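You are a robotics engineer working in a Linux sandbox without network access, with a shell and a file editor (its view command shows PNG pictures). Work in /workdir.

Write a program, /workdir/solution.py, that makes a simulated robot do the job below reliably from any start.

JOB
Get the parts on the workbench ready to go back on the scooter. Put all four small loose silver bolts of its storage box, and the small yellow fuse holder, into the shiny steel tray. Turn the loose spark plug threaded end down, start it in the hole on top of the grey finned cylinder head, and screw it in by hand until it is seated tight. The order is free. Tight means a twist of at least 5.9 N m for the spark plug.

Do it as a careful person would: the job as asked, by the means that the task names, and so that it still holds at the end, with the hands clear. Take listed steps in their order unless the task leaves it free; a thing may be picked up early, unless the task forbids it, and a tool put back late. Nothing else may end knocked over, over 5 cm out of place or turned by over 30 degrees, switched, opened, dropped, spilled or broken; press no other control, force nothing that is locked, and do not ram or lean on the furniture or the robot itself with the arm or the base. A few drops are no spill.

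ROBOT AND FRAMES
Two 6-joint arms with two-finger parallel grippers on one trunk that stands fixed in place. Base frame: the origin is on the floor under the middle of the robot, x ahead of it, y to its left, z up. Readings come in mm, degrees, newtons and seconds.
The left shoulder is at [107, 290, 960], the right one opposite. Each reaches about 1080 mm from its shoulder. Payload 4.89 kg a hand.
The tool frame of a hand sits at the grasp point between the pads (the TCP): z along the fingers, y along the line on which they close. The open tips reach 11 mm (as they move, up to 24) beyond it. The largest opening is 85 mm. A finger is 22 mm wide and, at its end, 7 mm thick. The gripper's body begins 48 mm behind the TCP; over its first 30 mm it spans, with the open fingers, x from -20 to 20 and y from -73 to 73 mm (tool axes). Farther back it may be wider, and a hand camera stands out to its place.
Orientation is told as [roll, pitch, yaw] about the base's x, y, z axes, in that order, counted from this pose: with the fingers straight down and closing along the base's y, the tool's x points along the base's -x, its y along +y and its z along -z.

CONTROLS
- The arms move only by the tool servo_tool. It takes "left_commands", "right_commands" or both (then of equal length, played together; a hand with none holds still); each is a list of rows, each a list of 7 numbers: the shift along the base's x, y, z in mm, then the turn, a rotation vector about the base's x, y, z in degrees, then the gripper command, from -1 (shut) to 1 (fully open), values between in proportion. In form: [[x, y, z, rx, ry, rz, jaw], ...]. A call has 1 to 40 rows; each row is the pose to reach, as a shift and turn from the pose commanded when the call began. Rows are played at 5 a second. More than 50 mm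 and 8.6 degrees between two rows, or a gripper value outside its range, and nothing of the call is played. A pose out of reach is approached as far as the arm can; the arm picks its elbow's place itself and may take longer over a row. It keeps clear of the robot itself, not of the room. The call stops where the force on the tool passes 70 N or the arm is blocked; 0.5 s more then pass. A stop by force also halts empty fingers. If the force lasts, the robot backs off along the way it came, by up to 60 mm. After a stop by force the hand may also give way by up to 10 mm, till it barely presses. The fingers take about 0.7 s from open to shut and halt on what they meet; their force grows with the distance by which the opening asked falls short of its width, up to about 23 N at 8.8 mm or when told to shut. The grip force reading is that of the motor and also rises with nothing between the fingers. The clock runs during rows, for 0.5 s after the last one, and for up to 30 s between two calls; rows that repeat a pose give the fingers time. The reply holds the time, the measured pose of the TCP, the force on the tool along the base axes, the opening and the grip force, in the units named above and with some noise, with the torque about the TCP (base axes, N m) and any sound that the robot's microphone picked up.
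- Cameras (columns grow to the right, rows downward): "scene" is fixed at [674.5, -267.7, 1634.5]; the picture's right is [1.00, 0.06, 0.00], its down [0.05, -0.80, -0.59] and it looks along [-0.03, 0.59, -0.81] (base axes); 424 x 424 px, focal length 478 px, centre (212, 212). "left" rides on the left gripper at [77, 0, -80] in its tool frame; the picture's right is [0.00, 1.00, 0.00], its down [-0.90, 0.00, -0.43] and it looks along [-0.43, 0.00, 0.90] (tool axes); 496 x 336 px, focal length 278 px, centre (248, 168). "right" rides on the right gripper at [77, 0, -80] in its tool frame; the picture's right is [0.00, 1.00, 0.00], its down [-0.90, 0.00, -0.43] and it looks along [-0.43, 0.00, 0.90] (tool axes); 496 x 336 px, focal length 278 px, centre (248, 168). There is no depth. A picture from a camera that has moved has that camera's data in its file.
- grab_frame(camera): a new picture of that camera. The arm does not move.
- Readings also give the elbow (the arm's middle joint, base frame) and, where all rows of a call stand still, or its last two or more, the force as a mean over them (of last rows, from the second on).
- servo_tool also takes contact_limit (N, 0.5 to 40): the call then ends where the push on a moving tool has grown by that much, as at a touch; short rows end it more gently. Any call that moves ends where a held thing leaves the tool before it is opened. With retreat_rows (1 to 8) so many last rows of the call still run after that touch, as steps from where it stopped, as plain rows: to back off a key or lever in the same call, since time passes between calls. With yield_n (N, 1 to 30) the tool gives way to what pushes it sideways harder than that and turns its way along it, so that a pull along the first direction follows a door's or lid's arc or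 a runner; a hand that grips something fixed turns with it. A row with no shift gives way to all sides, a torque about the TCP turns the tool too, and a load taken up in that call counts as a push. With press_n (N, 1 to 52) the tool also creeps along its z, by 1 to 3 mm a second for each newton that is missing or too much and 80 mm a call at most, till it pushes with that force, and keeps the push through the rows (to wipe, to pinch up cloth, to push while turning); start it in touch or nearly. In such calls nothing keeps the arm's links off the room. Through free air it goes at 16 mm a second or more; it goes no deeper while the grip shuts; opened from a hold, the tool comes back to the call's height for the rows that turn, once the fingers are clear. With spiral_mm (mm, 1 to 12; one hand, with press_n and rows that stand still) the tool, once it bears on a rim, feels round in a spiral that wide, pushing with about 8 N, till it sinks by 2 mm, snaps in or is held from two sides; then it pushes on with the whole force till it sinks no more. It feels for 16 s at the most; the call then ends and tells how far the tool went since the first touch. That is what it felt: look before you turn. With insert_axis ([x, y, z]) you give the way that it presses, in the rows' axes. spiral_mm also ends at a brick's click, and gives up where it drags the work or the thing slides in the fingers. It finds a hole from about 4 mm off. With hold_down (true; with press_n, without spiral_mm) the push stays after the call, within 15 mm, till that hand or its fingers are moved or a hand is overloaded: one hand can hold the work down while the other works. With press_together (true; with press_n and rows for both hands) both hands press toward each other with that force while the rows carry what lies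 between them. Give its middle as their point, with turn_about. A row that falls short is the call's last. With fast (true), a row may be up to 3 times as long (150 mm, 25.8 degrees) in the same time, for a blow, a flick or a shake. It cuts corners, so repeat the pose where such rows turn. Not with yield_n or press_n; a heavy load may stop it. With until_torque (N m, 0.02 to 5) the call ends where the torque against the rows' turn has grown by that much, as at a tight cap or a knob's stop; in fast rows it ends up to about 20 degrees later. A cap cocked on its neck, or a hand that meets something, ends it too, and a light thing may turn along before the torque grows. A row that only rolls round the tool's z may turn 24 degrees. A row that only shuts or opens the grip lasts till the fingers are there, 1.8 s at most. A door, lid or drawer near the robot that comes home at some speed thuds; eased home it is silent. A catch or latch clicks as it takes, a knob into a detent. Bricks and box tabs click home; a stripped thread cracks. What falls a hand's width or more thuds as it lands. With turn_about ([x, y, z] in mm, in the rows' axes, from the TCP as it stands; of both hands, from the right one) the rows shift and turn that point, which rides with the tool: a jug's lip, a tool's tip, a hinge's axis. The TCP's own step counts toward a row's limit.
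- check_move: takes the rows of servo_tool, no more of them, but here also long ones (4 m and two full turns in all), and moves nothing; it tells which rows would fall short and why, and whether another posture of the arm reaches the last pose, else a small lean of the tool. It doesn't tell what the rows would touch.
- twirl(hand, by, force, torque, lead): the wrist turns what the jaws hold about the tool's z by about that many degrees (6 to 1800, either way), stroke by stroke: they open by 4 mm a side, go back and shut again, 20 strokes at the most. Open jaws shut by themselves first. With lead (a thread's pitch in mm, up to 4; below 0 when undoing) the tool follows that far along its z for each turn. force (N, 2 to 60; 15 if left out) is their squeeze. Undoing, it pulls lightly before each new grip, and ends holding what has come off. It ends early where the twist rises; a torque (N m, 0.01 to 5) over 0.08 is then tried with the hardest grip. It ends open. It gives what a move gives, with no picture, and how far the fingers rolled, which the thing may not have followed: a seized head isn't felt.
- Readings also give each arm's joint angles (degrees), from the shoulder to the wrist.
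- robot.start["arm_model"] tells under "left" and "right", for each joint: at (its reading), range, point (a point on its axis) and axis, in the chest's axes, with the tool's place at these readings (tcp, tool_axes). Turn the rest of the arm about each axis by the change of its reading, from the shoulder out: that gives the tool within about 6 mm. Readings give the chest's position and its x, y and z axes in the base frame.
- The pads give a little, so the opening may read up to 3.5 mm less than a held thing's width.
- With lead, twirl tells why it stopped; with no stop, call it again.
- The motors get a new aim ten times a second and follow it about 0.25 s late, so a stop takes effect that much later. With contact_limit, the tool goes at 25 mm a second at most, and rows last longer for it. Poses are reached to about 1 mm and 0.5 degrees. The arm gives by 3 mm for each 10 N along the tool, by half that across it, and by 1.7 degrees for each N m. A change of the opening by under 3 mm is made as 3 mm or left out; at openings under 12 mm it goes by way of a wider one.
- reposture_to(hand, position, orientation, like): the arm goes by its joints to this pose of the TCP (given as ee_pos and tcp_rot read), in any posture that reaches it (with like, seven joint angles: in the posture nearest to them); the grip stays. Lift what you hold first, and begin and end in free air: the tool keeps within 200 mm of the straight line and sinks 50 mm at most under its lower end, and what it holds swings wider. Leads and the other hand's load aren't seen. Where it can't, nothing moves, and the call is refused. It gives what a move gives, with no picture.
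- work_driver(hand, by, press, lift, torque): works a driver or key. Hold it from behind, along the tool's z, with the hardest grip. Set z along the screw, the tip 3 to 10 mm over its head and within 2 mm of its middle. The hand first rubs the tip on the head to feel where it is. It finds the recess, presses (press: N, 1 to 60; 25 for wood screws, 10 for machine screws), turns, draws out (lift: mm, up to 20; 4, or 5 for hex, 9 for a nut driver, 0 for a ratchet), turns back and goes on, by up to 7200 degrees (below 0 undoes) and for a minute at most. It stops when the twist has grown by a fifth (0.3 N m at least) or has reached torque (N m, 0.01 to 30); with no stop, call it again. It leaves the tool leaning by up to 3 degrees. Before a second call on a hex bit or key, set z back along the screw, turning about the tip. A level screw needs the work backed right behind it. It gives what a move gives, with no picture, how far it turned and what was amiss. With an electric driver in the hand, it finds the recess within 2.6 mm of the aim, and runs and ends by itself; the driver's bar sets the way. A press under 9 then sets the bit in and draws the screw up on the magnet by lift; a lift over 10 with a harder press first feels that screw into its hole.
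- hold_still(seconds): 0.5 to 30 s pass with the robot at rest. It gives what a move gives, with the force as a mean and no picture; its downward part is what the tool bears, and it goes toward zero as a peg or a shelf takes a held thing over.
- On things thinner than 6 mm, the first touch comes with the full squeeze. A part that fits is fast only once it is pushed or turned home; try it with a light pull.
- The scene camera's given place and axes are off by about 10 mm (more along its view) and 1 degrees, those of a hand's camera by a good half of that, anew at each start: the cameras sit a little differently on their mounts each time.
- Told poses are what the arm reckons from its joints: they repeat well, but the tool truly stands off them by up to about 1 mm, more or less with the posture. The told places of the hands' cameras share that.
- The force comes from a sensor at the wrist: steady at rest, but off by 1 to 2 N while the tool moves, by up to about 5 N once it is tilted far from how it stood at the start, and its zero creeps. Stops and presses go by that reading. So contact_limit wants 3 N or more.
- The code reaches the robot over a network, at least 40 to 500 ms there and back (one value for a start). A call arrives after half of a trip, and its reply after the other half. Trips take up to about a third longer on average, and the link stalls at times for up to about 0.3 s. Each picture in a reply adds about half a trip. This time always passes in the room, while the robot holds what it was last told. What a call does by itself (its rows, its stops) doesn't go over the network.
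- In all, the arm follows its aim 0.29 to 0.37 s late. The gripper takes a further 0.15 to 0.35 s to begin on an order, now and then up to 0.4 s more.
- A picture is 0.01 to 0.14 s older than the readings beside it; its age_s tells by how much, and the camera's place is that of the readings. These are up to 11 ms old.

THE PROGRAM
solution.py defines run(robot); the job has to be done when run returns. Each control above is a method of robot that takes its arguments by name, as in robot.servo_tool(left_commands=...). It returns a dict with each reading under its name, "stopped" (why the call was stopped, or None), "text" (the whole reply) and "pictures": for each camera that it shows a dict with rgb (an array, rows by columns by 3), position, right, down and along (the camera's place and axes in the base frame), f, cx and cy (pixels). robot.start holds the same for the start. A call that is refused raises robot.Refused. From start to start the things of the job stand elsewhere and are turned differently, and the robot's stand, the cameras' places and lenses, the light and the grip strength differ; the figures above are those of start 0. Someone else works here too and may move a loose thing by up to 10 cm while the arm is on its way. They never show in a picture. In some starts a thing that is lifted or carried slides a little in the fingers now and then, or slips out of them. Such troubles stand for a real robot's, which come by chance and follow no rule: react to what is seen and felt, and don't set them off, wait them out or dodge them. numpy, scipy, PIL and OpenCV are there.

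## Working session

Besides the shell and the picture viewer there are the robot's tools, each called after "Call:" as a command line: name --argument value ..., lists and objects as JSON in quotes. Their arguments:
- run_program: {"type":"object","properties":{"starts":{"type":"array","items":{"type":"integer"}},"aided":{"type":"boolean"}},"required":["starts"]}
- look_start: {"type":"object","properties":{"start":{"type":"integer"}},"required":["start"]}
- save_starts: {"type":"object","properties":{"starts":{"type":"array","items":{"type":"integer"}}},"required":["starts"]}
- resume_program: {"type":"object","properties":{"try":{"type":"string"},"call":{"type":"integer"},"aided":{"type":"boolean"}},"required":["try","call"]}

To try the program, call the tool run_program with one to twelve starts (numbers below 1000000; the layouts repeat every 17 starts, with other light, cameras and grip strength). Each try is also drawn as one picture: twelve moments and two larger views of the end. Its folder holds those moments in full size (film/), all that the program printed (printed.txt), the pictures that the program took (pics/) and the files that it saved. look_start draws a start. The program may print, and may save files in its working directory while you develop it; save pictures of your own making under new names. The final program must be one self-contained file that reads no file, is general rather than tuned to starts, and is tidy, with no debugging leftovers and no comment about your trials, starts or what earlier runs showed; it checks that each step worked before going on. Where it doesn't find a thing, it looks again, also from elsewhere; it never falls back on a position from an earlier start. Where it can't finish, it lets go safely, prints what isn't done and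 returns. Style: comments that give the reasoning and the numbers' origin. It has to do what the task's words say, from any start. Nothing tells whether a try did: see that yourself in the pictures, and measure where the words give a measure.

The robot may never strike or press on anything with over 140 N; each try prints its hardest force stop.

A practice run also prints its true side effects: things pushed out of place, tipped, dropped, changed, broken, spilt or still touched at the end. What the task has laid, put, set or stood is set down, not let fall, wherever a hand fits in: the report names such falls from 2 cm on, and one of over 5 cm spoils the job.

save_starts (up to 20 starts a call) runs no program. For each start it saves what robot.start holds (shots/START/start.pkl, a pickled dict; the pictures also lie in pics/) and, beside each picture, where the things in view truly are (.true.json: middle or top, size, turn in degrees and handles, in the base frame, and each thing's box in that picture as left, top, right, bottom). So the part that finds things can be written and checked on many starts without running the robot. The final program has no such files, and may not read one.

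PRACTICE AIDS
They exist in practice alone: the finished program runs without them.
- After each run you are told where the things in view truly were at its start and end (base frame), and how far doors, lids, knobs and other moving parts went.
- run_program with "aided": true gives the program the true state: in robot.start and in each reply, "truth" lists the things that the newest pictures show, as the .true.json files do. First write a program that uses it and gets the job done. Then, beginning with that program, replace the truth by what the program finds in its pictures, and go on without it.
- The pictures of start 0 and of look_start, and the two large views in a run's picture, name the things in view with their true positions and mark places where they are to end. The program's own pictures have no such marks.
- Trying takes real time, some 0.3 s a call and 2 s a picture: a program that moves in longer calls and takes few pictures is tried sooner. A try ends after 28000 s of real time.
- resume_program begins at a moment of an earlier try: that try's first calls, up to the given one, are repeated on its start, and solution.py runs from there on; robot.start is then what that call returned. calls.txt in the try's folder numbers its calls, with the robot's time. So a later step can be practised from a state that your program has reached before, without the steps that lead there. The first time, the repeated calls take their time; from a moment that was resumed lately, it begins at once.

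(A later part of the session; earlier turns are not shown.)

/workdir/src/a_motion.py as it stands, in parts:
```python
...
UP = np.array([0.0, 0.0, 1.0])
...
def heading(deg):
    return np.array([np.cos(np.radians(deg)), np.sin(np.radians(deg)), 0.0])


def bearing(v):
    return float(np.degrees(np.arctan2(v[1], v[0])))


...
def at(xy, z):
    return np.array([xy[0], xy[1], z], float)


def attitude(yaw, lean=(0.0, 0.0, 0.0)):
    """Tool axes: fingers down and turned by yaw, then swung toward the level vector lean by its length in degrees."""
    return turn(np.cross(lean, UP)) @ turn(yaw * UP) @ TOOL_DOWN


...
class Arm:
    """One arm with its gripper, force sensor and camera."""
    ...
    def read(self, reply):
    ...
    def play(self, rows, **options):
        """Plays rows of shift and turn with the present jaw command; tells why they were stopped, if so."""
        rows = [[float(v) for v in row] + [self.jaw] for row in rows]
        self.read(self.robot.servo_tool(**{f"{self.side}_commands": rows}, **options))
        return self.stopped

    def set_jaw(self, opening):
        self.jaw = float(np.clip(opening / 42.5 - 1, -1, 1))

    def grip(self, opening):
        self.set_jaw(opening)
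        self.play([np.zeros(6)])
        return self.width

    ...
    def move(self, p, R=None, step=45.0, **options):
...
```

View /workdir/v/a.png

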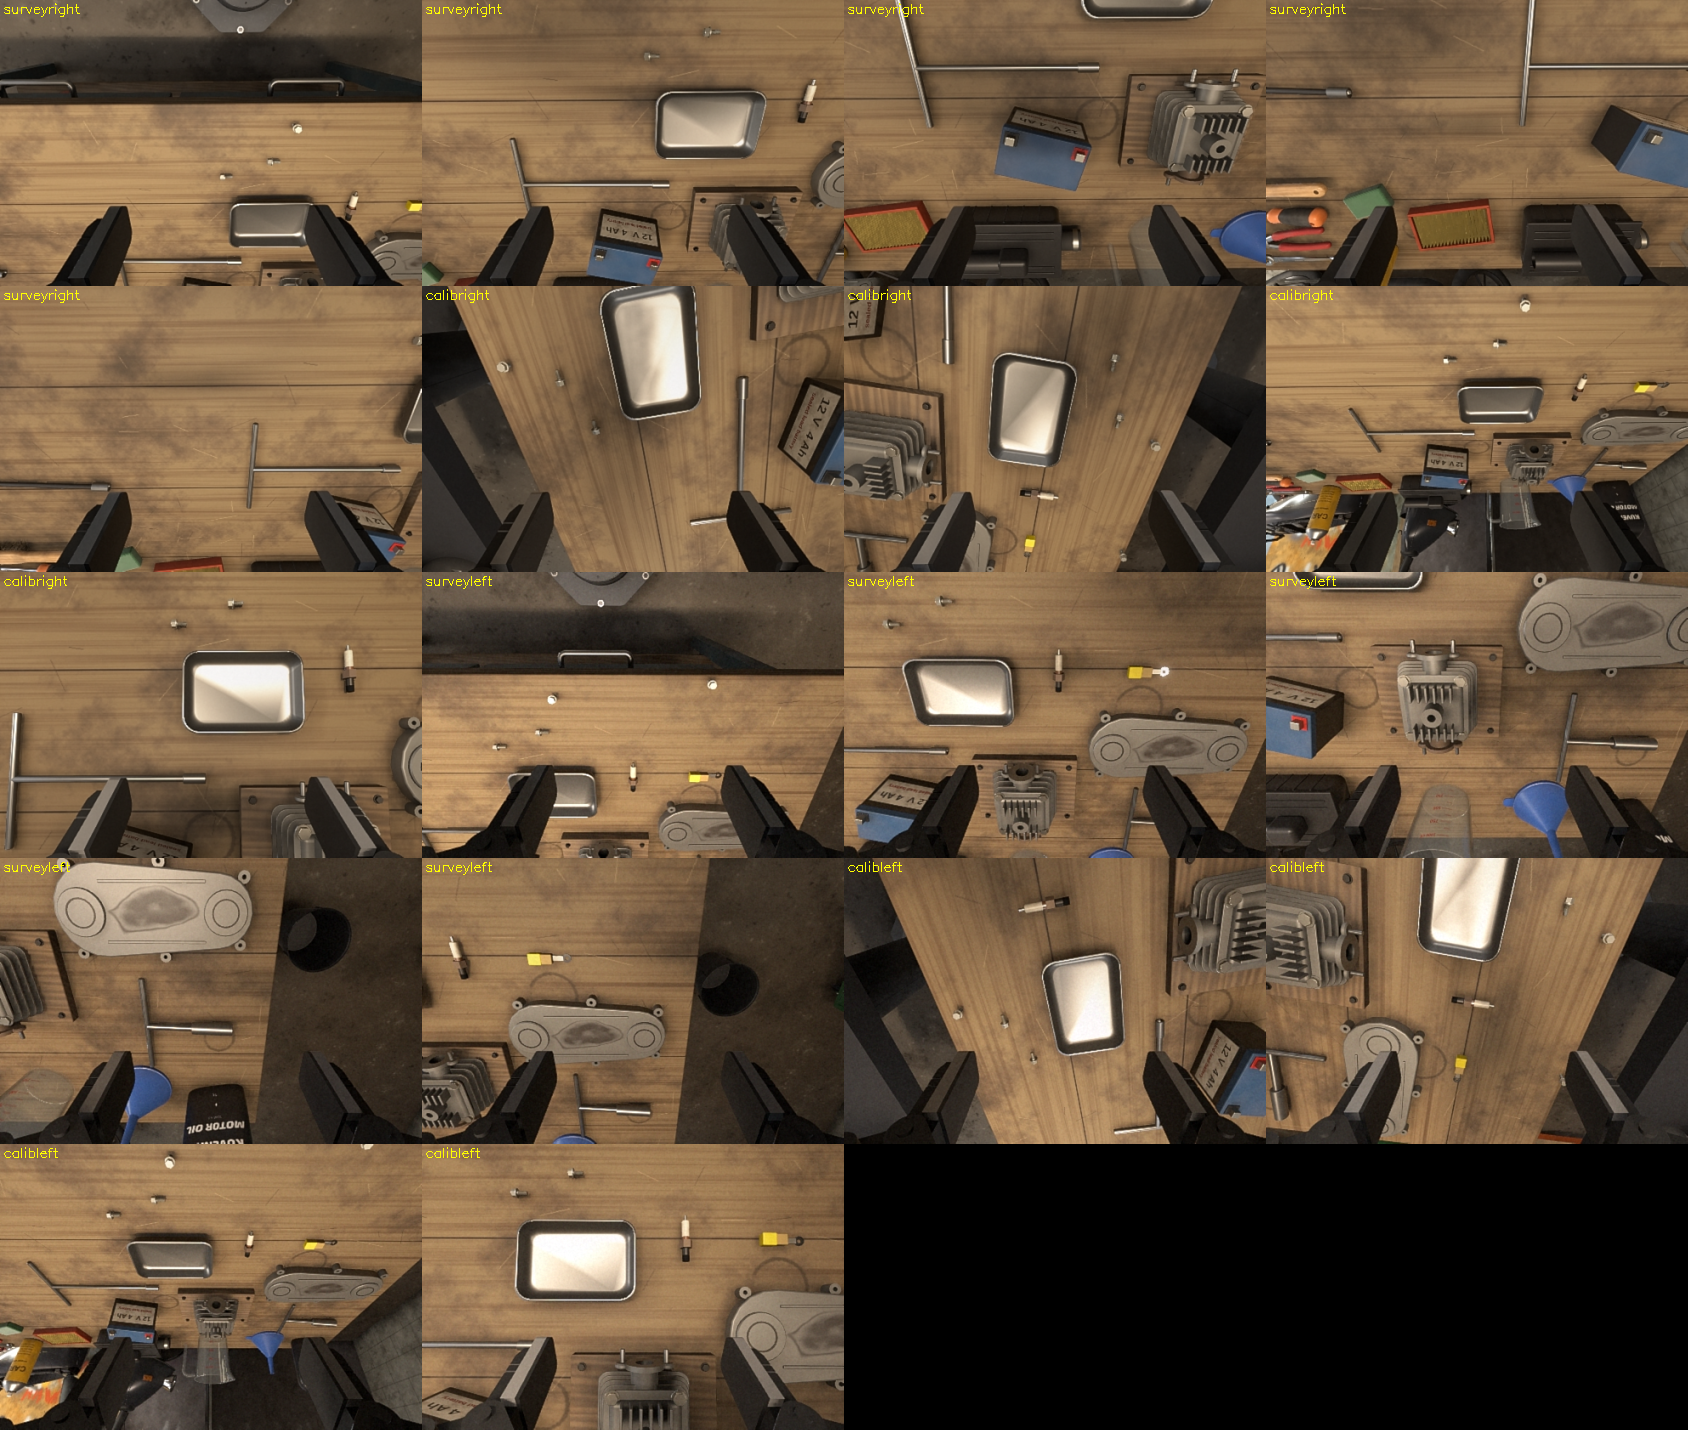

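View /workdir/v/b.png

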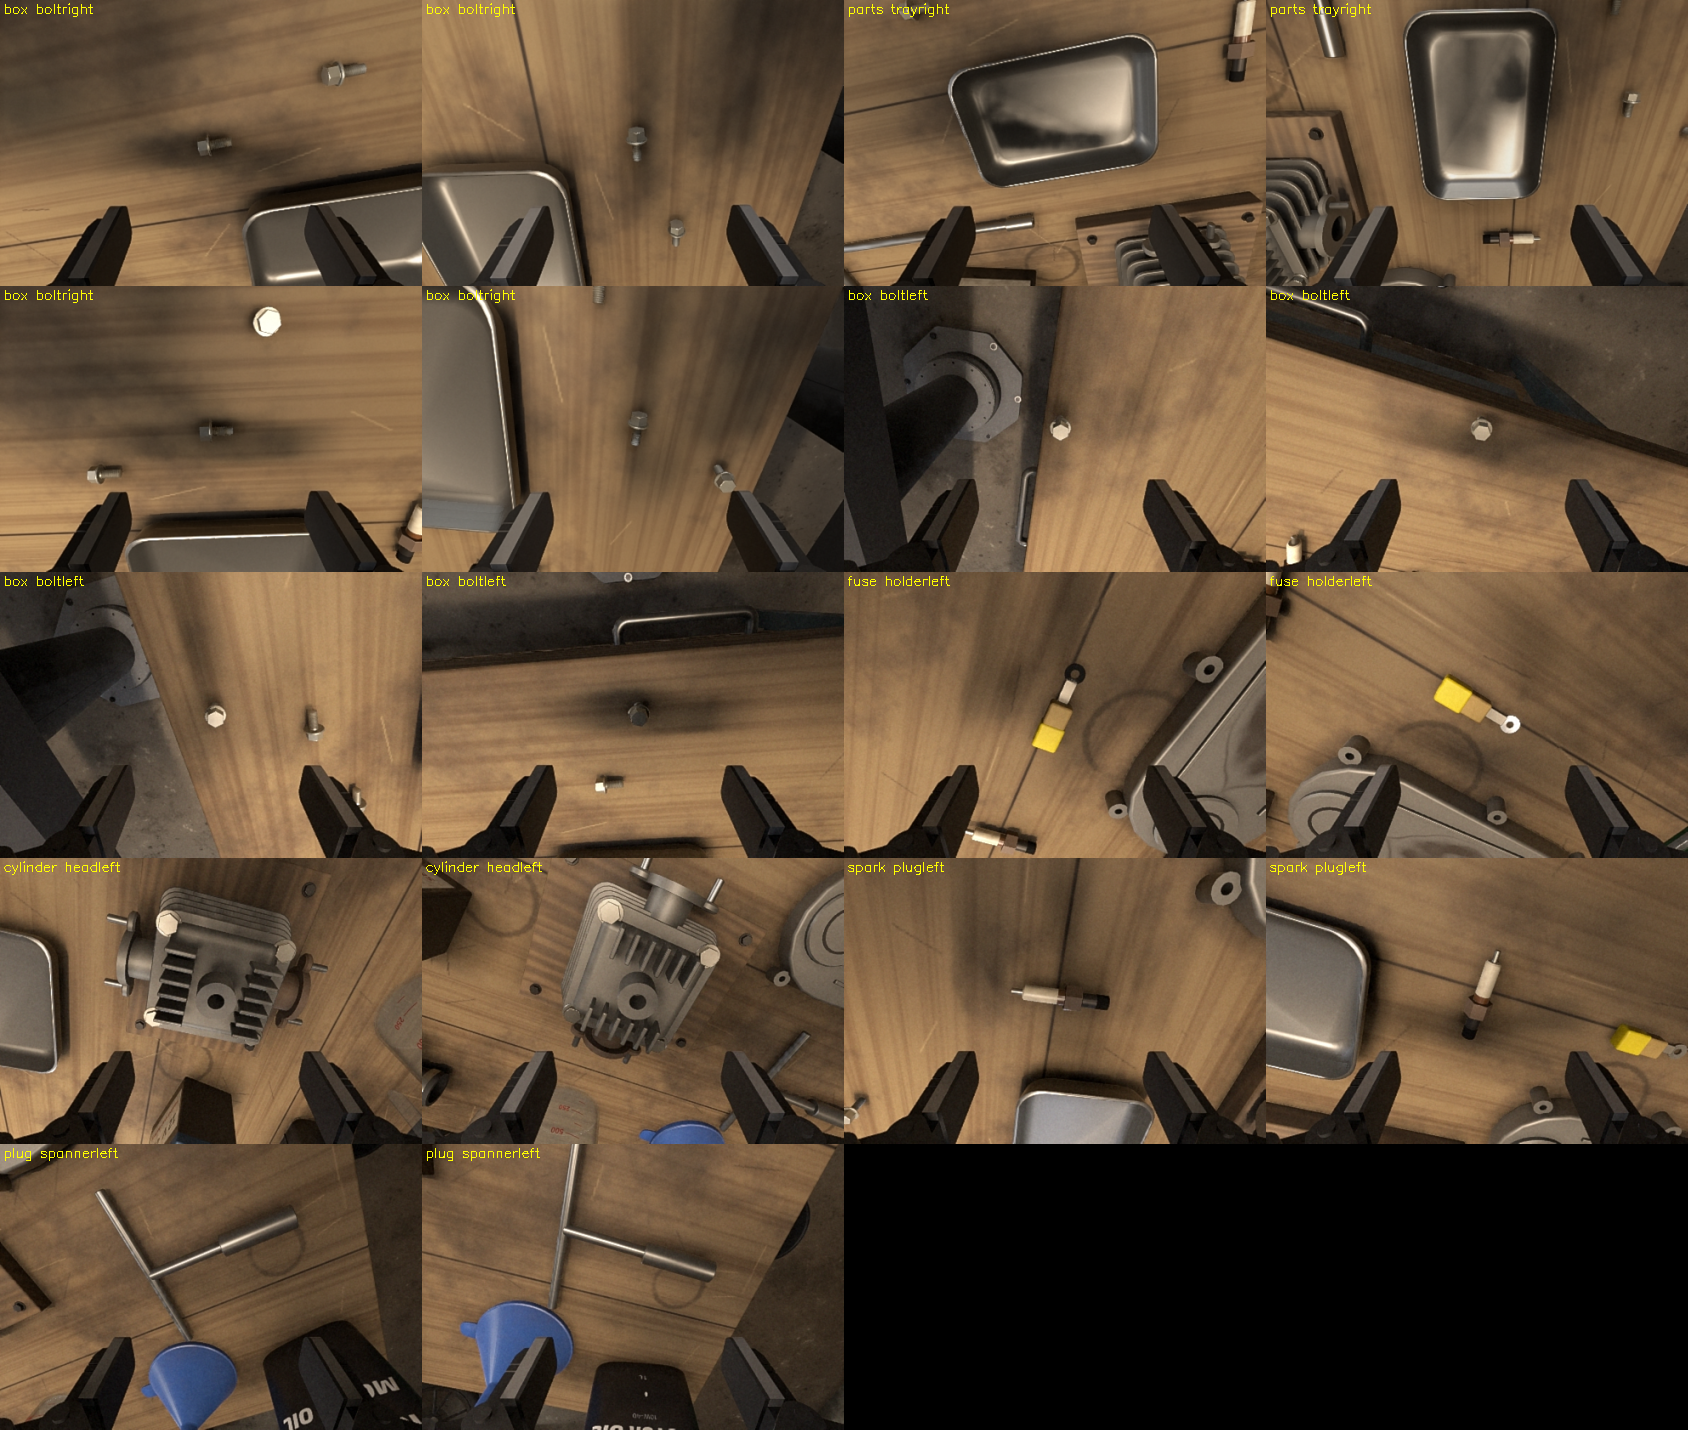

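```bash
cd /workdir && for r in 003 004 005; do echo "== $r"; cat runs/${r}_start1/solution.py; done | head -150; cat runs/004_start1/printed.txt | cut -c1-220 | head -40
```

```text
== 003
import sys; sys.path.insert(0,'/workdir')
from dev import *
def run(robot):
    L=Arm(robot,'left'); Rr=Arm(robot,'right')
    pl=np.array(truth(robot.start,'spark plug')[0]['centre']); hd=np.array(truth(robot.start,'cylinder head')[0]['centre'])
    a=np.radians(30)
    Rg=frame([np.sin(a),0,-np.cos(a)],[-1,0,0])
    # ceramic middle is 13.5 behind the centre
    g=pl+[-11,0,0]
    tip=g+[0,0,-1.0]
    p=tip-Rg[:,2]*24
    L.go(p+[0,0,80],Rg,jaw(30)); L.show()
    L.go(p,Rg,step=15,contact_limit=5); L.show('down')
    robot.grab_frame(camera='left')
    L.grip(-1);L.show('grip')
    rel=L.R.T@(pl+[33,0,0]-L.p); ax=L.R.T@np.array([1,0,0.])
    L.go(L.p+[0,0,150]);L.show('up')
    print(truth(robot.grab_frame(camera='left'),'spark plug'))
    Ri=rot([0,1,0],90)@Rg
    Ri=rot([0,0,1],180)@Ri
    hole=np.array([hd[0],hd[1],898.])
    print(Ri, Ri@ax)
    L.go(L.p+[0,0,50],Rof([0,0,0]))
    L.go(L.p,Rof([0,0,-90]));L.show()
    Ri=rot([0,0,1],-90)@rot([0,1,0],90)@Rg
    L.go(L.p,Ri);L.show()
    L.go(hole+[0,0,40]-Ri@rel,Ri);L.show()
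    L.go(hole+[0,0,10]-Ri@rel,Ri);L.show()
    print(truth(robot.grab_frame(camera='left'),'spark plug'))
    robot.grab_frame(camera='scene')
== 004
import sys; sys.path.insert(0,'/workdir')
from dev import *
def run(robot):
    L=Arm(robot,'left',-1); Rr=Arm(robot,'right')
    Rr.go([500,-400,1100])
    pl=np.array([515,130,958.]); hd=np.array([750,70,898.])
    Rg=L.R.copy()
    rel=L.R.T@(pl+[33,0,0]-L.p); ax=L.R.T@np.array([1,0,0.])
    L.go(L.p+[0,0,50],Rof([0,0,0]))
    L.go(L.p,Rof([0,0,90]));L.show()
    Ri=rot([0,0,1],90)@rot([0,1,0],90)@Rg
    L.go(L.p,Ri);L.show()
    L.go(hd+[0,0,40]-Ri@rel,Ri);L.show()
    L.go(hd+[0,0,10]-Ri@rel,Ri);L.show()
    t=truth(robot.grab_frame(camera='left'),'spark plug');print(t)
    c=np.array(t[0]['centre'])
    L.go(L.p+[hd[0]-c[0],hd[1]-c[1],-6],Ri);L.show()
    t=truth(robot.grab_frame(camera='scene'),'spark plug');print(t)
    L.go(L.p+[0,0,-20],Ri,step=2,contact_limit=4);L.show()
    t=truth(robot.grab_frame(camera='scene'),'spark plug');print(t)
    L.rows([[0,0,0,0,0,0,-1]]*5,press_n=8,spiral_mm=4,insert_axis=[0,0,-1]);L.show()
    t=truth(robot.grab_frame(camera='scene'),'spark plug');print(t)
    robot.grab_frame(camera='left')
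== 005
import sys; sys.path.insert(0,'/workdir')
from dev import *
def tp(robot,cam='scene'):
    t=truth(robot.grab_frame(camera=cam),'spark plug');print('   plug',[(a['centre'],a['yaw'],a['tilt'],a['foot_top_z']) for a in t])
def run(robot):
    L=Arm(robot,'left',-1); L.show()
    L.take(robot.hold_still(seconds=0.5));L.show()
    for k in range(3):
        L.rows([[0,0,-1,0,0,0,-1]]*3);L.show('push');tp(robot)
    hd=np.array([750,70,898.])
    for k in range(3):
        L.rows([[0,0,0,0,0,-5*i,-1] for i in range(1,5)],turn_about=[float(v) for v in hd-L.p]);L.show('turn');tp(robot)
    L.rows([[0,0,i,0,0,0,-1] for i in range(1,8)],contact_limit=4);L.show('pull');tp(robot)
    L.grip(jaw(30));L.show('open');tp(robot)
    L.go(L.p-L.R[:,2]*60);tp(robot)
 17.0 left [ 493.5  129.2 1027.1] [-0.1, 0.0, 89.9] F [ 0.2  0.4 -0.5] M [-0.05  0.03  0.  ] w 10.4 g 40.7 q [19.0, 4.0, 0.0, 103.1, 107.1, 90.0, 108.8] None []
 19.4 left [ 494.   129.1 1027.4] [0.4, 60.2, 90.2] F [-0.9  0.3 -1.7] M [-0.08 -0.15  0.12] w 10.4 g 41.0 q [-7.1, -0.5, 0.0, 123.8, 110.6, 30.6, 75.5] None []
 21.6 left [749.9  90.4 993. ] [1.1, 59.9, 90.8] F [-0.7  0.3 -1.4] M [-0.08 -0.13  0.09] w 10.4 g 40.4 q [-1.1, 35.2, 0.0, 83.4, 115.8, 30.2, 87.4] None []
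 22.6 left [749.7  89.3 962. ] [0.7, 60.3, 90.8] F [-0.7  0.3 -1.6] M [-0.06 -0.13  0.1 ] w 10.4 g 40.4 q [-1.1, 37.3, 0.0, 85.5, 120.8, 29.7, 88.1] None []
[{'name': 'spark plug', 'centre': [749.0, 70.0, 940.0], 'size': [18.0, 16.0, 66.0], 'yaw': 0.0, 'tilt': 3, 'foot_top_z': [906.0, 973.0]}]
 23.9 left [750.7  89.2 956.9] [0.6, 60.2, 90.6] F [-0.8  0.5 -1.2] M [-0.03 -0.14  0.11] w 10.4 g 41.0 q [-1.1, 37.9, 0.0, 85.4, 121.3, 29.8, 88.1] None []
[{'name': 'spark plug', 'centre': [751.0, 70.0, 935.0], 'size': [18.0, 16.0, 66.0], 'yaw': 0.0, 'tilt': 2, 'foot_top_z': [901.0, 968.0]}]
 25.7 left [750.   88.8 952.6] [0.4, 60.3, 90.5] F [-0.4  0.4 -0.2] M [-0.07 -0.15  0.05] w 10.4 g 40.6 q [-1.1, 38.1, 0.0, 85.8, 122.0, 29.7, 88.0] stopped in row 4 (left hand): the force on the tool changed by as much 
[{'name': 'spark plug', 'centre': [750.0, 70.0, 930.0], 'size': [18.0, 16.0, 66.0], 'yaw': 1.0, 'tilt': 0, 'foot_top_z': [897.0, 963.0]}]
 43.4 left [749.3  89.4 951.2] [0.1, 61.0, 91.1] F [2.4 0.2 0.1] M [-0.12 -0.14  0.04] w 10.4 g 40.3 q [-1.3, 37.9, 0.0, 87.1, 124.6, 29.0, 89.5] None ['the left tool went since the first touch: [-0.9, 0.5, -1.1]']
[{'name': 'spark plug', 'centre': [749.0, 70.0, 931.0], 'size': [18.0, 16.0, 66.0], 'yaw': 7.0, 'tilt': 3, 'foot_top_z': [898.0, 965.0]}]
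```

```bash
cd /workdir && for r in 011 012 013 014; do echo "== $r"; cat runs/${r}_start1/solution.py; done | head -170
```

```text
== 011
import sys; sys.path.insert(0,'/workdir')
from dev import *
def tp(robot,cam='left'):
    r=robot.grab_frame(camera=cam)
    for n in ('spark plug','plug spanner'):
        t=truth(r,n);print('   ',n,[(a['centre'],a['yaw'],a['tilt'],a['foot_top_z']) for a in t])
    return t[0]
def run(robot):
    L=Arm(robot,'left',-1)
    L.grip(jaw(35))
    L.go(L.p+[0,0,100])
    a=np.radians(35)
    Rg=frame([0,np.sin(a),-np.cos(a)],[0,1,0])
    tip=np.array([840,345,807.5]); p=tip-Rg[:,2]*24
    L.go(p+[0,0,190],Rg)
    L.go(p+[0,0,20],Rg);
    L.go(p,Rg,step=10,contact_limit=5);L.show('down');tp(robot)
    L.grip(-1);L.show('grip')
    ax=np.array([0,np.cos(np.radians(4)),np.sin(np.radians(4))])
    mouth=L.R.T@(np.array([840,357,811])+77.5*ax-L.p); axl=L.R.T@ax
    L.go(L.p+[0,0,30]);L.take(robot.hold_still(seconds=1));L.show('lift');tp(robot)
    L.go(L.p+[0,0,120]);
    L.go([700,300,1000])
    Ri=rot([1,0,0],-94)@Rg
    L.go([700,300,1080],Ri);L.show();tp(robot)
    Ri=rot([0,0,1],77)@Ri
    L.go([650,200,1080],Ri);L.show()
    L.go(np.array([750,70,960])-Ri@mouth,Ri);L.show()
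    L.go(np.array([750,70,950])-Ri@mouth,Ri);L.show();tp(robot);tp(robot,'scene')
== 012
import sys; sys.path.insert(0,'/workdir')
from dev import *
def tp(robot,cam='left'):
    r=robot.grab_frame(camera=cam)
    for n in ('spark plug','plug spanner'):
        t=truth(r,n);print('   ',n[:6],[(a['centre'],a['yaw'],a['tilt'],a['foot_top_z']) for a in t],end='')
    print()
    return t[0]
def sh(L,tag=''): print(tag,L.p,L.rep['left_tcp_rot'],'F',L.F,'M',L.M,L.w,(L.rep['stopped'] or '')[:60],[l for l in L.rep['text'].split('\n') if 'sound' in l or 'hear' in l])
def run(robot):
    L=Arm(robot,'left',-1)
    L.go(L.p+[-1,-1,0])
    L.go(L.p+[0,0,-56],step=3,contact_limit=6);sh(L,'down');t=tp(robot)
    if t['foot_top_z'][0]>902:
        for d in (4,-8,4):
            L.rows([[0,0,0,0,0,d*i/4,-1] for i in range(1,5)],turn_about=[float(v) for v in np.array([750,70,L.p[2]])-L.p],press_n=5,insert_axis=[0,0,-1]);sh(L,'wiggle');t=tp(robot)
            if t['foot_top_z'][0]<902: break
    L.grip(jaw(40));sh(L,'open');t=tp(robot)
    L.go(L.p-L.R[:,2]*70);
    L.go(L.p+[0,0,70],jaw=1);
    yaw=t['yaw']-90-35+5
    yaw=t['yaw']-90+35
    L.go([750,70,1120],Rof([0,0,yaw]));sh(L);t=tp(robot)
    z=t['foot_top_z'][1]-5
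    L.go([750,70,z+1],step=10,contact_limit=5);sh(L);t=tp(robot);tp(robot,'scene')
    for k in range(30):
        L.rows([[0,0,0,0,0,-1.5,1],[0,0,0,0,0,-3,1],[0,0,0,0,0,-3,1],[0,0,0,0,0,-3,1]]);sh(L)
        if k%3==0: tp(robot)
        if abs(L.M[2])>6.5 or L.rep['stopped']: break
    tp(robot);tp(robot,'scene')
== 013
import sys; sys.path.insert(0,'/workdir')
from dev import *
def tp(robot,cam='left'):
    r=robot.grab_frame(camera=cam)
    for n in ('spark plug','plug spanner'):
        t=truth(r,n);print('   ',n[:6],[(a['centre'],a['yaw'],a['tilt'],a['foot_top_z']) for a in t],end='')
    print()
    return t[0] if t else None
def sh(L,tag=''): print(tag,L.p,L.rep['left_tcp_rot'],'F',L.F,'M',L.M,L.w,(L.rep['stopped'] or '')[:60],[l for l in L.rep['text'].split('\n') if not l.startswith(('left','right','chest','clock','stopped'))])
def run(robot):
    L=Arm(robot,'left',-1)
    L.grip(jaw(35))
    L.go(L.p+[0,0,100])
    a=np.radians(35)
    Rg=frame([0,np.sin(a),-np.cos(a)],[0,1,0])
    tip=np.array([840,345,807.5]); p=tip-Rg[:,2]*24
    L.go(p+[0,0,190],Rg)
    L.go(p+[0,0,20],Rg);
    L.go(p,Rg,step=10,contact_limit=5);sh(L,'down')
    L.grip(-1);sh(L,'grip')
    ax=np.array([0,np.cos(np.radians(4)),np.sin(np.radians(4))])
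    mouth=L.R.T@(np.array([840,357,811])+77.5*ax-L.p); axl=L.R.T@ax
    L.go(L.p+[0,0,30]);sh(L,'lift')
    L.go(L.p+[0,0,120]);sh(L)
    L.go([700,300,1000])
    Ri=rot([1,0,0],-94)@Rg
    L.go([700,300,1080],Ri);sh(L)
    Ri=rot([0,0,1],77)@Ri
    L.go([650,200,1080],Ri);sh(L)
    L.go(np.array([750,70,960])-Ri@mouth,Ri);
    L.go(np.array([750,70,950])-Ri@mouth,Ri);sh(L);t=tp(robot)
    if L.w<10: return
    L.go(L.p+[750-t['centre'][0],70-t['centre'][1],0],Ri)
    L.go(L.p+[0,0,-56],step=3,contact_limit=6);sh(L,'down');t=tp(robot)
    if t['foot_top_z'][0]>902:
        for d in (4,-8,4):
            L.rows([[0,0,0,0,0,d*i/4,-1] for i in range(1,5)],turn_about=[float(v) for v in np.array([750,70,L.p[2]])-L.p],press_n=5,insert_axis=[0,0,-1]);sh(L,'wiggle');t=tp(robot)
            if t['foot_top_z'][0]<902: break
    L.grip(jaw(40));sh(L,'open');t=tp(robot)
    L.go(L.p-L.R[:,2]*70);
    L.go(L.p+[0,0,70],jaw=1);
    yaw=t['yaw']-90+35
    L.go([750,70,1120],Rof([0,0,yaw]));sh(L);t=tp(robot)
    z=t['foot_top_z'][1]-5
    L.go([750,70,z+1],step=10,contact_limit=5);sh(L);t=tp(robot);tp(robot,'scene')
    for k in range(30):
        L.rows([[0,0,0,0,0,-1.5,1],[0,0,0,0,0,-3,1],[0,0,0,0,0,-3,1],[0,0,0,0,0,-3,1]]);sh(L)
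        if k%3==0: tp(robot)
        if abs(L.M[2])>6.5 or L.rep['stopped']: break
    tp(robot);tp(robot,'scene')
== 014
import sys; sys.path.insert(0,'/workdir')
from dev import *
def tp(robot,cam='left'):
    r=robot.grab_frame(camera=cam)
    for n in ('spark plug','plug spanner'):
        t=truth(r,n);print('   ',n[:6],[(a['centre'],a['yaw'],a['tilt'],a['foot_top_z']) for a in t],end='')
    print()
    return t[0] if t else None
def sh(L,tag=''): print(tag,L.p,L.rep['left_tcp_rot'],'F',L.F,'M',L.M,L.w,(L.rep['stopped'] or '')[:160],[l for l in L.rep['text'].split('\n') if not l.startswith(('left','right','chest','clock','stopped'))])
def run(robot):
    L=Arm(robot,'left',1)
    L.take(robot.hold_still(seconds=3));sh(L)
    for k in range(7):
        L.rows([[0,0,0,0,0,-1.5,1],[0,0,0,0,0,-3,1],[0,0,0,0,0,-3,1],[0,0,0,0,0,-3,1]]);sh(L);tp(robot)
        if abs(L.M[2])>11 or L.rep['stopped']: break
    L.rows([[0,0,0,0,0,3*i,1] for i in range(1,13)]);sh(L);t=tp(robot)
    L.go(L.p+[0,0,70])
    a=np.radians(59); az=np.radians(t['yaw']-90)
    z=np.array([np.cos(az)*np.sin(a),np.sin(az)*np.sin(a),-np.cos(a)])
    Ri=frame(z,[0,0,-1]); p=np.array([750,70,988])-z*22
    L.go(p-z*70+[0,0,70],Ri,jaw(40));L.go(p-z*70);L.go(p,step=10,contact_limit=5);sh(L);L.grip(-1);sh(L)
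    L.go(L.p+[0,0,60],step=3,contact_limit=12);sh(L);tp(robot)
```

```bash
cd /workdir && cat > solution.py <<'E'
import sys,time,pickle; sys.path.insert(0,'/workdir/src')
from a_motion import *
np.set_printoptions(precision=1,suppress=True,linewidth=160)
def tr(rep,name): 
    t=[t for t in rep['truth'] if t['name']==name]
    return t[0] if t else None
def run(robot):
    A={s:Arm(robot,s) for s in ('left','right')}
    pl=tr(robot.start,'spark plug'); hd=tr(robot.start,'cylinder head')
    park={'left':[350,480,1150],'right':[350,-480,1150]}
    for s in A: A[s].move(park[s],attitude(0))
    a=A['left']
    c=np.array(pl['centre']); hole=at(hd['centre'],898)
    ax=heading(pl['yaw']+90)
    lam=45
    Rg=attitude(bearing(ax)+180,ax*lam)
    g=c-11*ax
    p=g-UP*1-Rg[:,2]*20
    a.set_jaw(30)
    a.move(p+80*UP,Rg); robot.grab_frame(camera='left')
    a.move(p+10*UP,Rg); a.move(p,Rg,step=10,contact_limit=5); print('down',a.p-p,a.stopped)
    robot.grab_frame(camera='left')
    print(a.grip(0))
    foot=a.R.T@(c+33*ax-a.p); axl=a.R.T@ax; print('foot',foot,axl)
    def plug(tag=''):
        t=tr(robot.grab_frame(camera='left'),'spark plug')
        if t: print('  ',tag,'centre-hole',np.array(t['centre'])-hole,'tilt',t['tilt'],'yaw',t['yaw'],t['foot_top_z'],'in hand',a.R.T@(t['centre']-a.p),'w',a.width)
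        return t
    plug('grip')
    a.move(a.p+150*UP); plug('up')
    out=bearing(hole-a.chain.base)
    def pose(az,off=(0,0),tilt=0,h=0):
        R=attitude(az+180,heading(az)*(90-lam+tilt))
        return hole+h*UP+off[0]*heading(az)+off[1]*heading(az+90)-R@foot,R
    az=out
    a.move(*pose(az,h=60)); plug('over')
    for off,tilt in (((0,0),0),((1.5,0),0),((0,2.5),0),((-3.5,0),0),((0,0),5),((0,0),-10),((0,5),0)):
        print('TRIAL',off,tilt)
        for k in range(2): a.move(*pose(az+15,off,tilt,h=4))
        a.read(robot.hold_still(seconds=0.5)); F0=a.force.copy()
        plug('above')
        a.move(a.p-12*UP,step=2,contact_limit=4); print('  touch foot',a.p+a.R@foot-hole,a.force-F0,bool(a.stopped))
        a.play([[0,0,-2.5,0,0,0]]*3); print('  push foot',a.p+a.R@foot-hole,a.force-F0)
        plug('pushed')
        about=[float(v) for v in a.R@foot]
        a.play([[0,0,0,0,0,-5*i] for i in range(1,7)]+[[0,0,0,0,0,-30]]*2,turn_about=about); print('  turned foot',a.p+a.R@foot-hole,a.force-F0)
        plug('turned')
        a.play([[0,0,i,0,0,0] for i in range(1,6)]+[[0,0,5,0,0,0]]*2); print('  pull foot',a.p+a.R@foot-hole,a.force-F0)
        plug('pulled')
        about=[float(v) for v in a.R@foot]
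        a.play([[0,0,0,0,0,5*i] for i in range(1,11)]+[[0,0,0,0,0,50]]*2,turn_about=about); print('  back foot',a.p+a.R@foot-hole,a.force-F0)
        a.move(a.p+12*UP,step=2,contact_limit=5); print('  lift foot',a.p+a.R@foot-hole,a.force-F0,bool(a.stopped))
        t=plug('lifted')
        if a.stopped or a.width<9: break
E
```

```text
(no output)
```

Call:
run_program --starts '[1,2]' --aided true

```text
start 1: the program crashed; ended at 31 s after 16 calls; force stops 0; side effects: spark plug is still touched; picture: runs/018_start1/film.png
truly, at the start (base frame, mm): box bolt middle [450.0, -107.0, 807.0], turned -93.0 degrees; parts tray middle [550.0, -20.0, 812.0], turned -90.0 degrees; box bolt middle [420.0, -27.0, 807.0], turned -96.0 degrees; box bolt middle [331.0, 251.0, 811.0], turned 37.0 degrees; box bolt middle [356.0, 1.0, 811.0], turned -106.0 degrees; fuse holder middle [517.0, 269.0, 806.0], turned 89.0 degrees; cylinder head middle [750.0, 70.0, 849.0], turned -90.0 degrees; drive case cover middle [650.0, 319.0, 813.0], turned -90.0 degrees; spark plug middle [516.0, 130.0, 808.0], turned -90.0 degrees; plug spanner middle [840.0, 357.0, 811.0], turned 0.0 degrees; scooter battery middle [770.0, -150.0, 850.0], turned -15.0 degrees; 8 mm T-wrench middle [665.0, -202.0, 806.0], turned 0.0 degrees
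truly, at the end (base frame, mm): box bolt middle [450.0, -107.0, 807.0], turned -93.0 degrees; parts tray middle [550.0, -20.0, 812.0], turned -90.0 degrees; box bolt middle [420.0, -27.0, 807.0], turned -96.0 degrees; box bolt middle [356.0, 1.0, 811.0], turned -106.0 degrees; fuse holder middle [517.0, 269.0, 806.0], turned 89.0 degrees; cylinder head middle [750.0, 70.0, 849.0], turned -90.0 degrees; spark plug middle [721.0, 85.0, 958.0], turned -116.0 degrees; drive case cover middle [650.0, 319.0, 813.0], turned -90.0 degrees; scooter battery middle [770.0, -150.0, 850.0], turned -15.0 degrees; measuring jug middle [990.0, 50.0, 872.0], turned -90.0 degrees; plug spanner middle [840.0, 357.0, 811.0], turned 0.0 degrees; funnel middle [990.0, 250.0, 862.0], turned -90.0 degrees; 8 mm T-wrench middle [665.0, -202.0, 806.0], turned 0.0 degrees; air filter box middle [980.0, -200.0, 825.0], turned -90.0 degrees
down [ 0.  -0.2  3.5] stopped in row 2 (left hand): the force on the tool changed by as much as was asked; the commanded pose now lies on the row's line, as far along as the tool got
10.4
foot [29.2 -0.4 53.2] [ 0.7 -0.   0.7]
   grip centre-hole [-234.   60.  -90.] tilt 90 yaw -89.0 [800.0, 816.0] in hand [ 5.9 -0.4 29.9] w 10.4
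   up centre-hole [-234.   61.   59.] tilt 90 yaw -89.0 [949.0, 965.0] in hand [ 5.7 -0.5 30. ] w 10.4
   over centre-hole [-29.  15.  60.] tilt 90 yaw -116.0 [950.0, 966.0] in hand [ 5.9  0.  30.1] w 10.4
TRIAL (0, 0) 0
Traceback (most recent call last):
  File "solution.py", line 39, in run
    for k in range(2): a.move(*pose(az+15,off,tilt,h=4))
                       ~~~~~~^^^^^^^^^^^^^^^^^^^^^^^^^^^
  File "/workdir/src/a_motion.py", line 160, in move
    raise Trouble(f"the {self.side} arm does not reach {np.round(p)}")
a_motion.Trouble: the left arm does not reach [693.  82. 919.]

start 2: the program crashed; ended at 29 s after 16 calls; force stops 0; side effects: spark plug is still touched; picture: runs/018_start2/film.png
truly, at the start (base frame, mm): box bolt middle [450.0, -207.0, 807.0], turned -93.0 degrees; parts tray middle [550.0, -120.0, 812.0], turned -90.0 degrees; box bolt middle [420.0, -127.0, 807.0], turned -96.0 degrees; box bolt middle [532.0, 63.0, 811.0], turned -63.0 degrees; box bolt middle [523.0, 240.0, 811.0], turned -27.0 degrees; fuse holder middle [362.0, 91.0, 806.0], turned -15.0 degrees; cylinder head middle [750.0, -30.0, 849.0], turned -90.0 degrees; drive case cover middle [650.0, 219.0, 813.0], turned -90.0 degrees; 8 mm T-wrench middle [665.0, -302.0, 806.0], turned 0.0 degrees; scooter battery middle [770.0, -250.0, 850.0], turned -15.0 degrees; spark plug middle [516.0, 30.0, 808.0], turned -90.0 degrees; plug spanner middle [840.0, 257.0, 811.0], turned 0.0 degrees
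truly, at the end (base frame, mm): box bolt middle [450.0, -207.0, 807.0], turned -93.0 degrees; parts tray middle [550.0, -120.0, 812.0], turned -90.0 degrees; box bolt middle [420.0, -127.0, 807.0], turned -96.0 degrees; box bolt middle [532.0, 63.0, 811.0], turned -63.0 degrees; box bolt middle [523.0, 240.0, 811.0], turned -27.0 degrees; fuse holder middle [362.0, 91.0, 806.0], turned -15.0 degrees; cylinder head middle [750.0, -30.0, 849.0], turned -90.0 degrees; spark plug middle [723.0, -13.0, 958.0], turned -123.0 degrees; drive case cover middle [650.0, 219.0, 813.0], turned -90.0 degrees; scooter battery middle [770.0, -250.0, 850.0], turned -15.0 degrees; measuring jug middle [990.0, -50.0, 872.0], turned -90.0 degrees; plug spanner middle [840.0, 257.0, 811.0], turned 0.0 degrees; funnel middle [990.0, 150.0, 862.0], turned -90.0 degrees; left bench drawer middle [489.0, -45.0, 670.0], slid to 0.0 (shut 0.0, open 340.0); 8 mm T-wrench middle [665.0, -302.0, 806.0], turned 0.0 degrees
truly, parts that move: left bench drawer slides from 0 (shut) to 340 (open) mm: 0 at the start, 0 to 0 on the way, 0 at the end
down [-0.8 -0.4  3.2] stopped in row 1 (left hand): the force on the tool changed by as much as was asked; the commanded pose now lies on the row's line, as far along as the tool got
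10.4
foot [29.8 -0.2 53.6] [0.7 0.  0.7]
   grip centre-hole [-234.   60.  -90.] tilt 90 yaw -90.0 [800.0, 816.0] in hand [ 6.5 -0.3 30.3] w 10.4
   up centre-hole [-234.   60.   59.] tilt 90 yaw -90.0 [949.0, 965.0] in hand [ 6.1  0.3 30.3] w 10.4
   over centre-hole [-27.  17.  60.] tilt 90 yaw -123.0 [950.0, 966.0] in hand [ 6.4  0.2 30.8] w 10.4
TRIAL (0, 0) 0
Traceback (most recent call last):
  File "solution.py", line 39, in run
    for k in range(2): a.move(*pose(az+15,off,tilt,h=4))
                       ~~~~~~^^^^^^^^^^^^^^^^^^^^^^^^^^^
  File "/workdir/src/a_motion.py", line 160, in move
    raise Trouble(f"the {self.side} arm does not reach {np.round(p)}")
a_motion.Trouble: the left arm does not reach [694. -12. 919.]
```

```bash
cd /workdir && sed -i 's/R=attitude(az+180,heading(az)\*(90-lam+tilt))/R=attitude(az,heading(az)*(90-lam+tilt))/; s/p=g-UP\*1-Rg\[:,2\]\*20/p=g+UP*3-Rg[:,2]*20/; s/a.move(\*pose(az,h=60)); plug(.over.)/a.move(at(a.p,1020),attitude(az)); a.move(*pose(az,h=60)); plug("over")/' solution.py && grep -n "attitude(az" solution.py
```

```text
33:        R=attitude(az,heading(az)*(90-lam+tilt))
36:    a.move(at(a.p,1020),attitude(az)); a.move(*pose(az,h=60)); plug("over")
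```

Call:
run_program --starts '[1,2]' --aided true

```text
start 1: the program ran to its end; ended at 44 s after 29 calls; force stops 0; side effects: none; picture: runs/019_start1/film.png
truly, at the start (base frame, mm): box bolt middle [450.0, -107.0, 807.0], turned -93.0 degrees; parts tray middle [550.0, -20.0, 812.0], turned -90.0 degrees; box bolt middle [420.0, -27.0, 807.0], turned -96.0 degrees; box bolt middle [331.0, 251.0, 811.0], turned 37.0 degrees; box bolt middle [356.0, 1.0, 811.0], turned -106.0 degrees; fuse holder middle [517.0, 269.0, 806.0], turned 89.0 degrees; cylinder head middle [750.0, 70.0, 849.0], turned -90.0 degrees; drive case cover middle [650.0, 319.0, 813.0], turned -90.0 degrees; spark plug middle [516.0, 130.0, 808.0], turned -90.0 degrees; plug spanner middle [840.0, 357.0, 811.0], turned 0.0 degrees; scooter battery middle [770.0, -150.0, 850.0], turned -15.0 degrees; 8 mm T-wrench middle [665.0, -202.0, 806.0], turned 0.0 degrees
truly, at the end (base frame, mm): box bolt middle [450.0, -107.0, 807.0], turned -93.0 degrees; parts tray middle [550.0, -20.0, 812.0], turned -90.0 degrees; box bolt middle [420.0, -27.0, 807.0], turned -96.0 degrees; box bolt middle [331.0, 251.0, 811.0], turned 37.0 degrees; box bolt middle [356.0, 1.0, 811.0], turned -106.0 degrees; fuse holder middle [517.0, 269.0, 806.0], turned 89.0 degrees; cylinder head middle [750.0, 70.0, 849.0], turned -90.0 degrees; spark plug middle [602.0, 105.0, 808.0], turned -142.0 degrees; scooter battery middle [770.0, -150.0, 850.0], turned -15.0 degrees; measuring jug middle [990.0, 50.0, 872.0], turned -90.0 degrees; drive case cover middle [650.0, 319.0, 813.0], turned -90.0 degrees; plug spanner middle [840.0, 357.0, 811.0], turned 0.0 degrees; funnel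 middle [990.0, 250.0, 862.0], turned -90.0 degrees; 8 mm T-wrench middle [665.0, -202.0, 806.0], turned 0.0 degrees; air box lid middle [980.0, -220.0, 871.0], turned -90.0 degrees; air filter box middle [980.0, -200.0, 825.0], turned -90.0 degrees
down [ 0.3  0.  -0. ] None
10.4
foot [28.7  0.3 53.3] [0.7 0.  0.7]
   grip centre-hole [-234.   60.  -90.] tilt 90 yaw -90.0 [800.0, 816.0] in hand [ 5.4  0.1 29.9] w 10.4
   up centre-hole [-234.   60.   60.] tilt 90 yaw -90.0 [950.0, 966.0] in hand [ 6.1  0.1 29.4] w 10.4
   over centre-hole [-148.   35.  -90.] tilt 90 yaw -142.0 [796.0, 820.0] in hand [239.1 -35.5  55.7] w 0.0
TRIAL (0, 0) 0
   above centre-hole [-148.   35.  -90.] tilt 90 yaw -142.0 [796.0, 820.0] in hand [202.2   4.2  12.3] w 0.0
  touch foot [-0.2 -0.1 -7.3] [0.1 0.2 0.1] False
  push foot [ -0.3  -0.3 -10.3] [0.  0.1 0.3]
   pushed centre-hole [-148.   35.  -90.] tilt 90 yaw -142.0 [796.0, 820.0] in hand [192.5   4.4   2.6] w 0.0
  turned foot [ -0.2   0.2 -10.2] [-2.1 -0.7 -0.4]
   turned centre-hole [-148.   35.  -90.] tilt 90 yaw -142.0 [796.0, 820.0] in hand [179.3 -72.2  15. ] w 0.0
  pull foot [ 0.8 -0.2 -5.1] [-1.8 -0.7 -0.6]
   pulled centre-hole [-148.   35.  -90.] tilt 90 yaw -142.0 [796.0, 820.0] in hand [183.7 -72.6  17.9] w 0.0
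  back foot [ 0.1 -0.1 -5.2] [1.2 0.2 0.2]
  lift foot [0.2 0.1 6.6] [1.3 0.3 0.1] False
   lifted centre-hole [-148.   35.  -90.] tilt 90 yaw -142.0 [796.0, 820.0] in hand [197.3  55.7  21.9] w 0.0

start 2: the program ran to its end; ended at 143 s after 113 calls; force stops 0; side effects: spark plug is still touched; picture: runs/019_start2/film.png
truly, at the start (base frame, mm): box bolt middle [450.0, -207.0, 807.0], turned -93.0 degrees; parts tray middle [550.0, -120.0, 812.0], turned -90.0 degrees; box bolt middle [420.0, -127.0, 807.0], turned -96.0 degrees; box bolt middle [532.0, 63.0, 811.0], turned -63.0 degrees; box bolt middle [523.0, 240.0, 811.0], turned -27.0 degrees; fuse holder middle [362.0, 91.0, 806.0], turned -15.0 degrees; cylinder head middle [750.0, -30.0, 849.0], turned -90.0 degrees; drive case cover middle [650.0, 219.0, 813.0], turned -90.0 degrees; 8 mm T-wrench middle [665.0, -302.0, 806.0], turned 0.0 degrees; scooter battery middle [770.0, -250.0, 850.0], turned -15.0 degrees; spark plug middle [516.0, 30.0, 808.0], turned -90.0 degrees; plug spanner middle [840.0, 257.0, 811.0], turned 0.0 degrees
truly, at the end (base frame, mm): box bolt middle [450.0, -207.0, 807.0], turned -93.0 degrees; parts tray middle [550.0, -120.0, 812.0], turned -90.0 degrees; box bolt middle [420.0, -127.0, 807.0], turned -96.0 degrees; box bolt middle [532.0, 63.0, 811.0], turned -63.0 degrees; box bolt middle [523.0, 240.0, 811.0], turned -27.0 degrees; cylinder head middle [750.0, -30.0, 849.0], turned -90.0 degrees; spark plug middle [750.0, -25.0, 945.0], turned 93.0 degrees; scooter battery middle [770.0, -250.0, 850.0], turned -15.0 degrees; measuring jug middle [990.0, -50.0, 872.0], turned -90.0 degrees; drive case cover middle [650.0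, 219.0, 813.0], turned -90.0 degrees; plug spanner middle [840.0, 257.0, 811.0], turned 0.0 degrees; funnel middle [990.0, 150.0, 862.0], turned -90.0 degrees; 8 mm T-wrench middle [665.0, -302.0, 806.0], turned 0.0 degrees; left bench drawer middle [489.0, -45.0, 670.0], slid to 0.0 (shut 0.0, open 340.0); air box lid middle [980.0, -320.0, 871.0], turned -90.0 degrees; air filter box middle [980.0, -300.0, 825.0], turned -90.0 degrees
truly, parts that move: left bench drawer slides from 0 (shut) to 340 (open) mm: 0 at the start, 0 to 0 on the way, 0 at the end
1.4 14.7] [ 0.4  0.5 -1.8] False
   lifted centre-hole [-4.  2. 47.] tilt 0 yaw 93.0 [912.0, 978.0] in hand [ 6.7  0.2 29.5] w 10.4
TRIAL (0, 0) 5
   above centre-hole [-3.  2. 36.] tilt 5 yaw 72.0 [901.0, 968.0] in hand [ 6.7  0.5 29.3] w 10.4
  touch foot [0.4 0.2 0.3] [0.6 0.1 0.8] True
  push foot [0.4 0.1 0.4] [0.2 0.1 3.9]
   pushed centre-hole [-3.  2. 33.] tilt 5 yaw 72.0 [897.0, 964.0] in hand [ 6.5  0.3 29. ] w 10.4
  turned foot [ 0.5 -0.   0.1] [-0.9 -1.6  7.3]
   turned centre-hole [-2.  3. 33.] tilt 6 yaw 43.0 [897.0, 964.0] in hand [ 6.3 -0.4 28.8] w 10.4
  pull foot [0.5 0.3 2.1] [-0.1  0.4  2.2]
   pulled centre-hole [-2.  3. 35.] tilt 5 yaw 43.0 [899.0, 966.0] in hand [ 6.3 -0.5 28.8] w 10.4
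  back foot [0.3 0.3 2.7] [ 1.3  0.9 -2.2]
  lift foot [ 0.5  0.4 14.4] [ 1.1  0.5 -2.1] False
   lifted centre-hole [-3.  1. 47.] tilt 5 yaw 93.0 [911.0, 978.0] in hand [ 6.3  0.2 29.3] w 10.4
TRIAL (0, 0) -10
   above centre-hole [ 5. -1. 36.] tilt 10 yaw 73.0 [900.0, 968.0] in hand [ 6.9  0.1 29.2] w 10.4
  touch foot [0.5 0.1 1. ] [-0.2 -0.4  0.8] True
  push foot [ 0.1 -0.3  1. ] [-0.1 -0.2  3.5]
   pushed centre-hole [ 4. -1. 33.] tilt 10 yaw 73.0 [897.0, 965.0] in hand [ 7.5  0.3 28.9] w 10.4
  turned foot [ 0.5 -0.4  1. ] [-0.4  0.2  5.3]
   turned centre-hole [ 4. -4. 33.] tilt 10 yaw 43.0 [897.0, 965.0] in hand [ 6.6 -0.3 29.5] w 10.4
  pull foot [-0.2 -0.4  3.7] [-0.6 -0.5  1.6]
   pulled centre-hole [ 3. -4. 36.] tilt 10 yaw 43.0 [900.0, 968.0] in hand [ 6.6 -0.5 29.1] w 10.4
  back foot [ 0.1 -0.1  3.5] [ 0.2  0.3 -1.2]
  lift foot [ 0.1 -0.  15.4] [ 0.   0.2 -1.2] False
   lifted centre-hole [ 5.  1. 47.] tilt 10 yaw 93.0 [911.0, 979.0] in hand [ 6.9  0.3 29.7] w 10.4
TRIAL (0, 5) 0
   above centre-hole [ 1.  5. 36.] tilt 0 yaw 73.0 [901.0, 967.0] in hand [ 6.3 -0.5 29.5] w 10.4
  touch foot [1.3 4.8 0.6] [-0.2 -0.1  0.9] True
  push foot [1.3 4.7 0.6] [-0.8  0.1  3.9]
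   pushed centre-hole [ 1.  5. 33.] tilt 0 yaw 73.0 [898.0, 964.0] in hand [ 6.5 -0.3 29.6] w 10.4
  turned foot [0.8 4.4 0.7] [-1.5  0.4  5.7]
   turned centre-hole [ 1.  5. 33.] tilt 0 yaw 43.0 [898.0, 964.0] in hand [ 6.5  0.1 29.7] w 10.4
  pull foot [1.3 4.5 2.7] [-1.2  0.   1.5]
   pulled centre-hole [ 1.  5. 35.] tilt 0 yaw 43.0 [900.0, 966.0] in hand [ 6.8 -0.4 29.5] w 10.4
  back foot [1.  4.5 3.3] [ 0.3  0.6 -2.3]
  lift foot [ 0.8  4.7 15.2] [ 0.4  1.  -2.5] False
   lifted centre-hole [ 0.  5. 47.] tilt 1 yaw 93.0 [912.0, 979.0] in hand [ 7.3 -0.2 29.6] w 10.4
```

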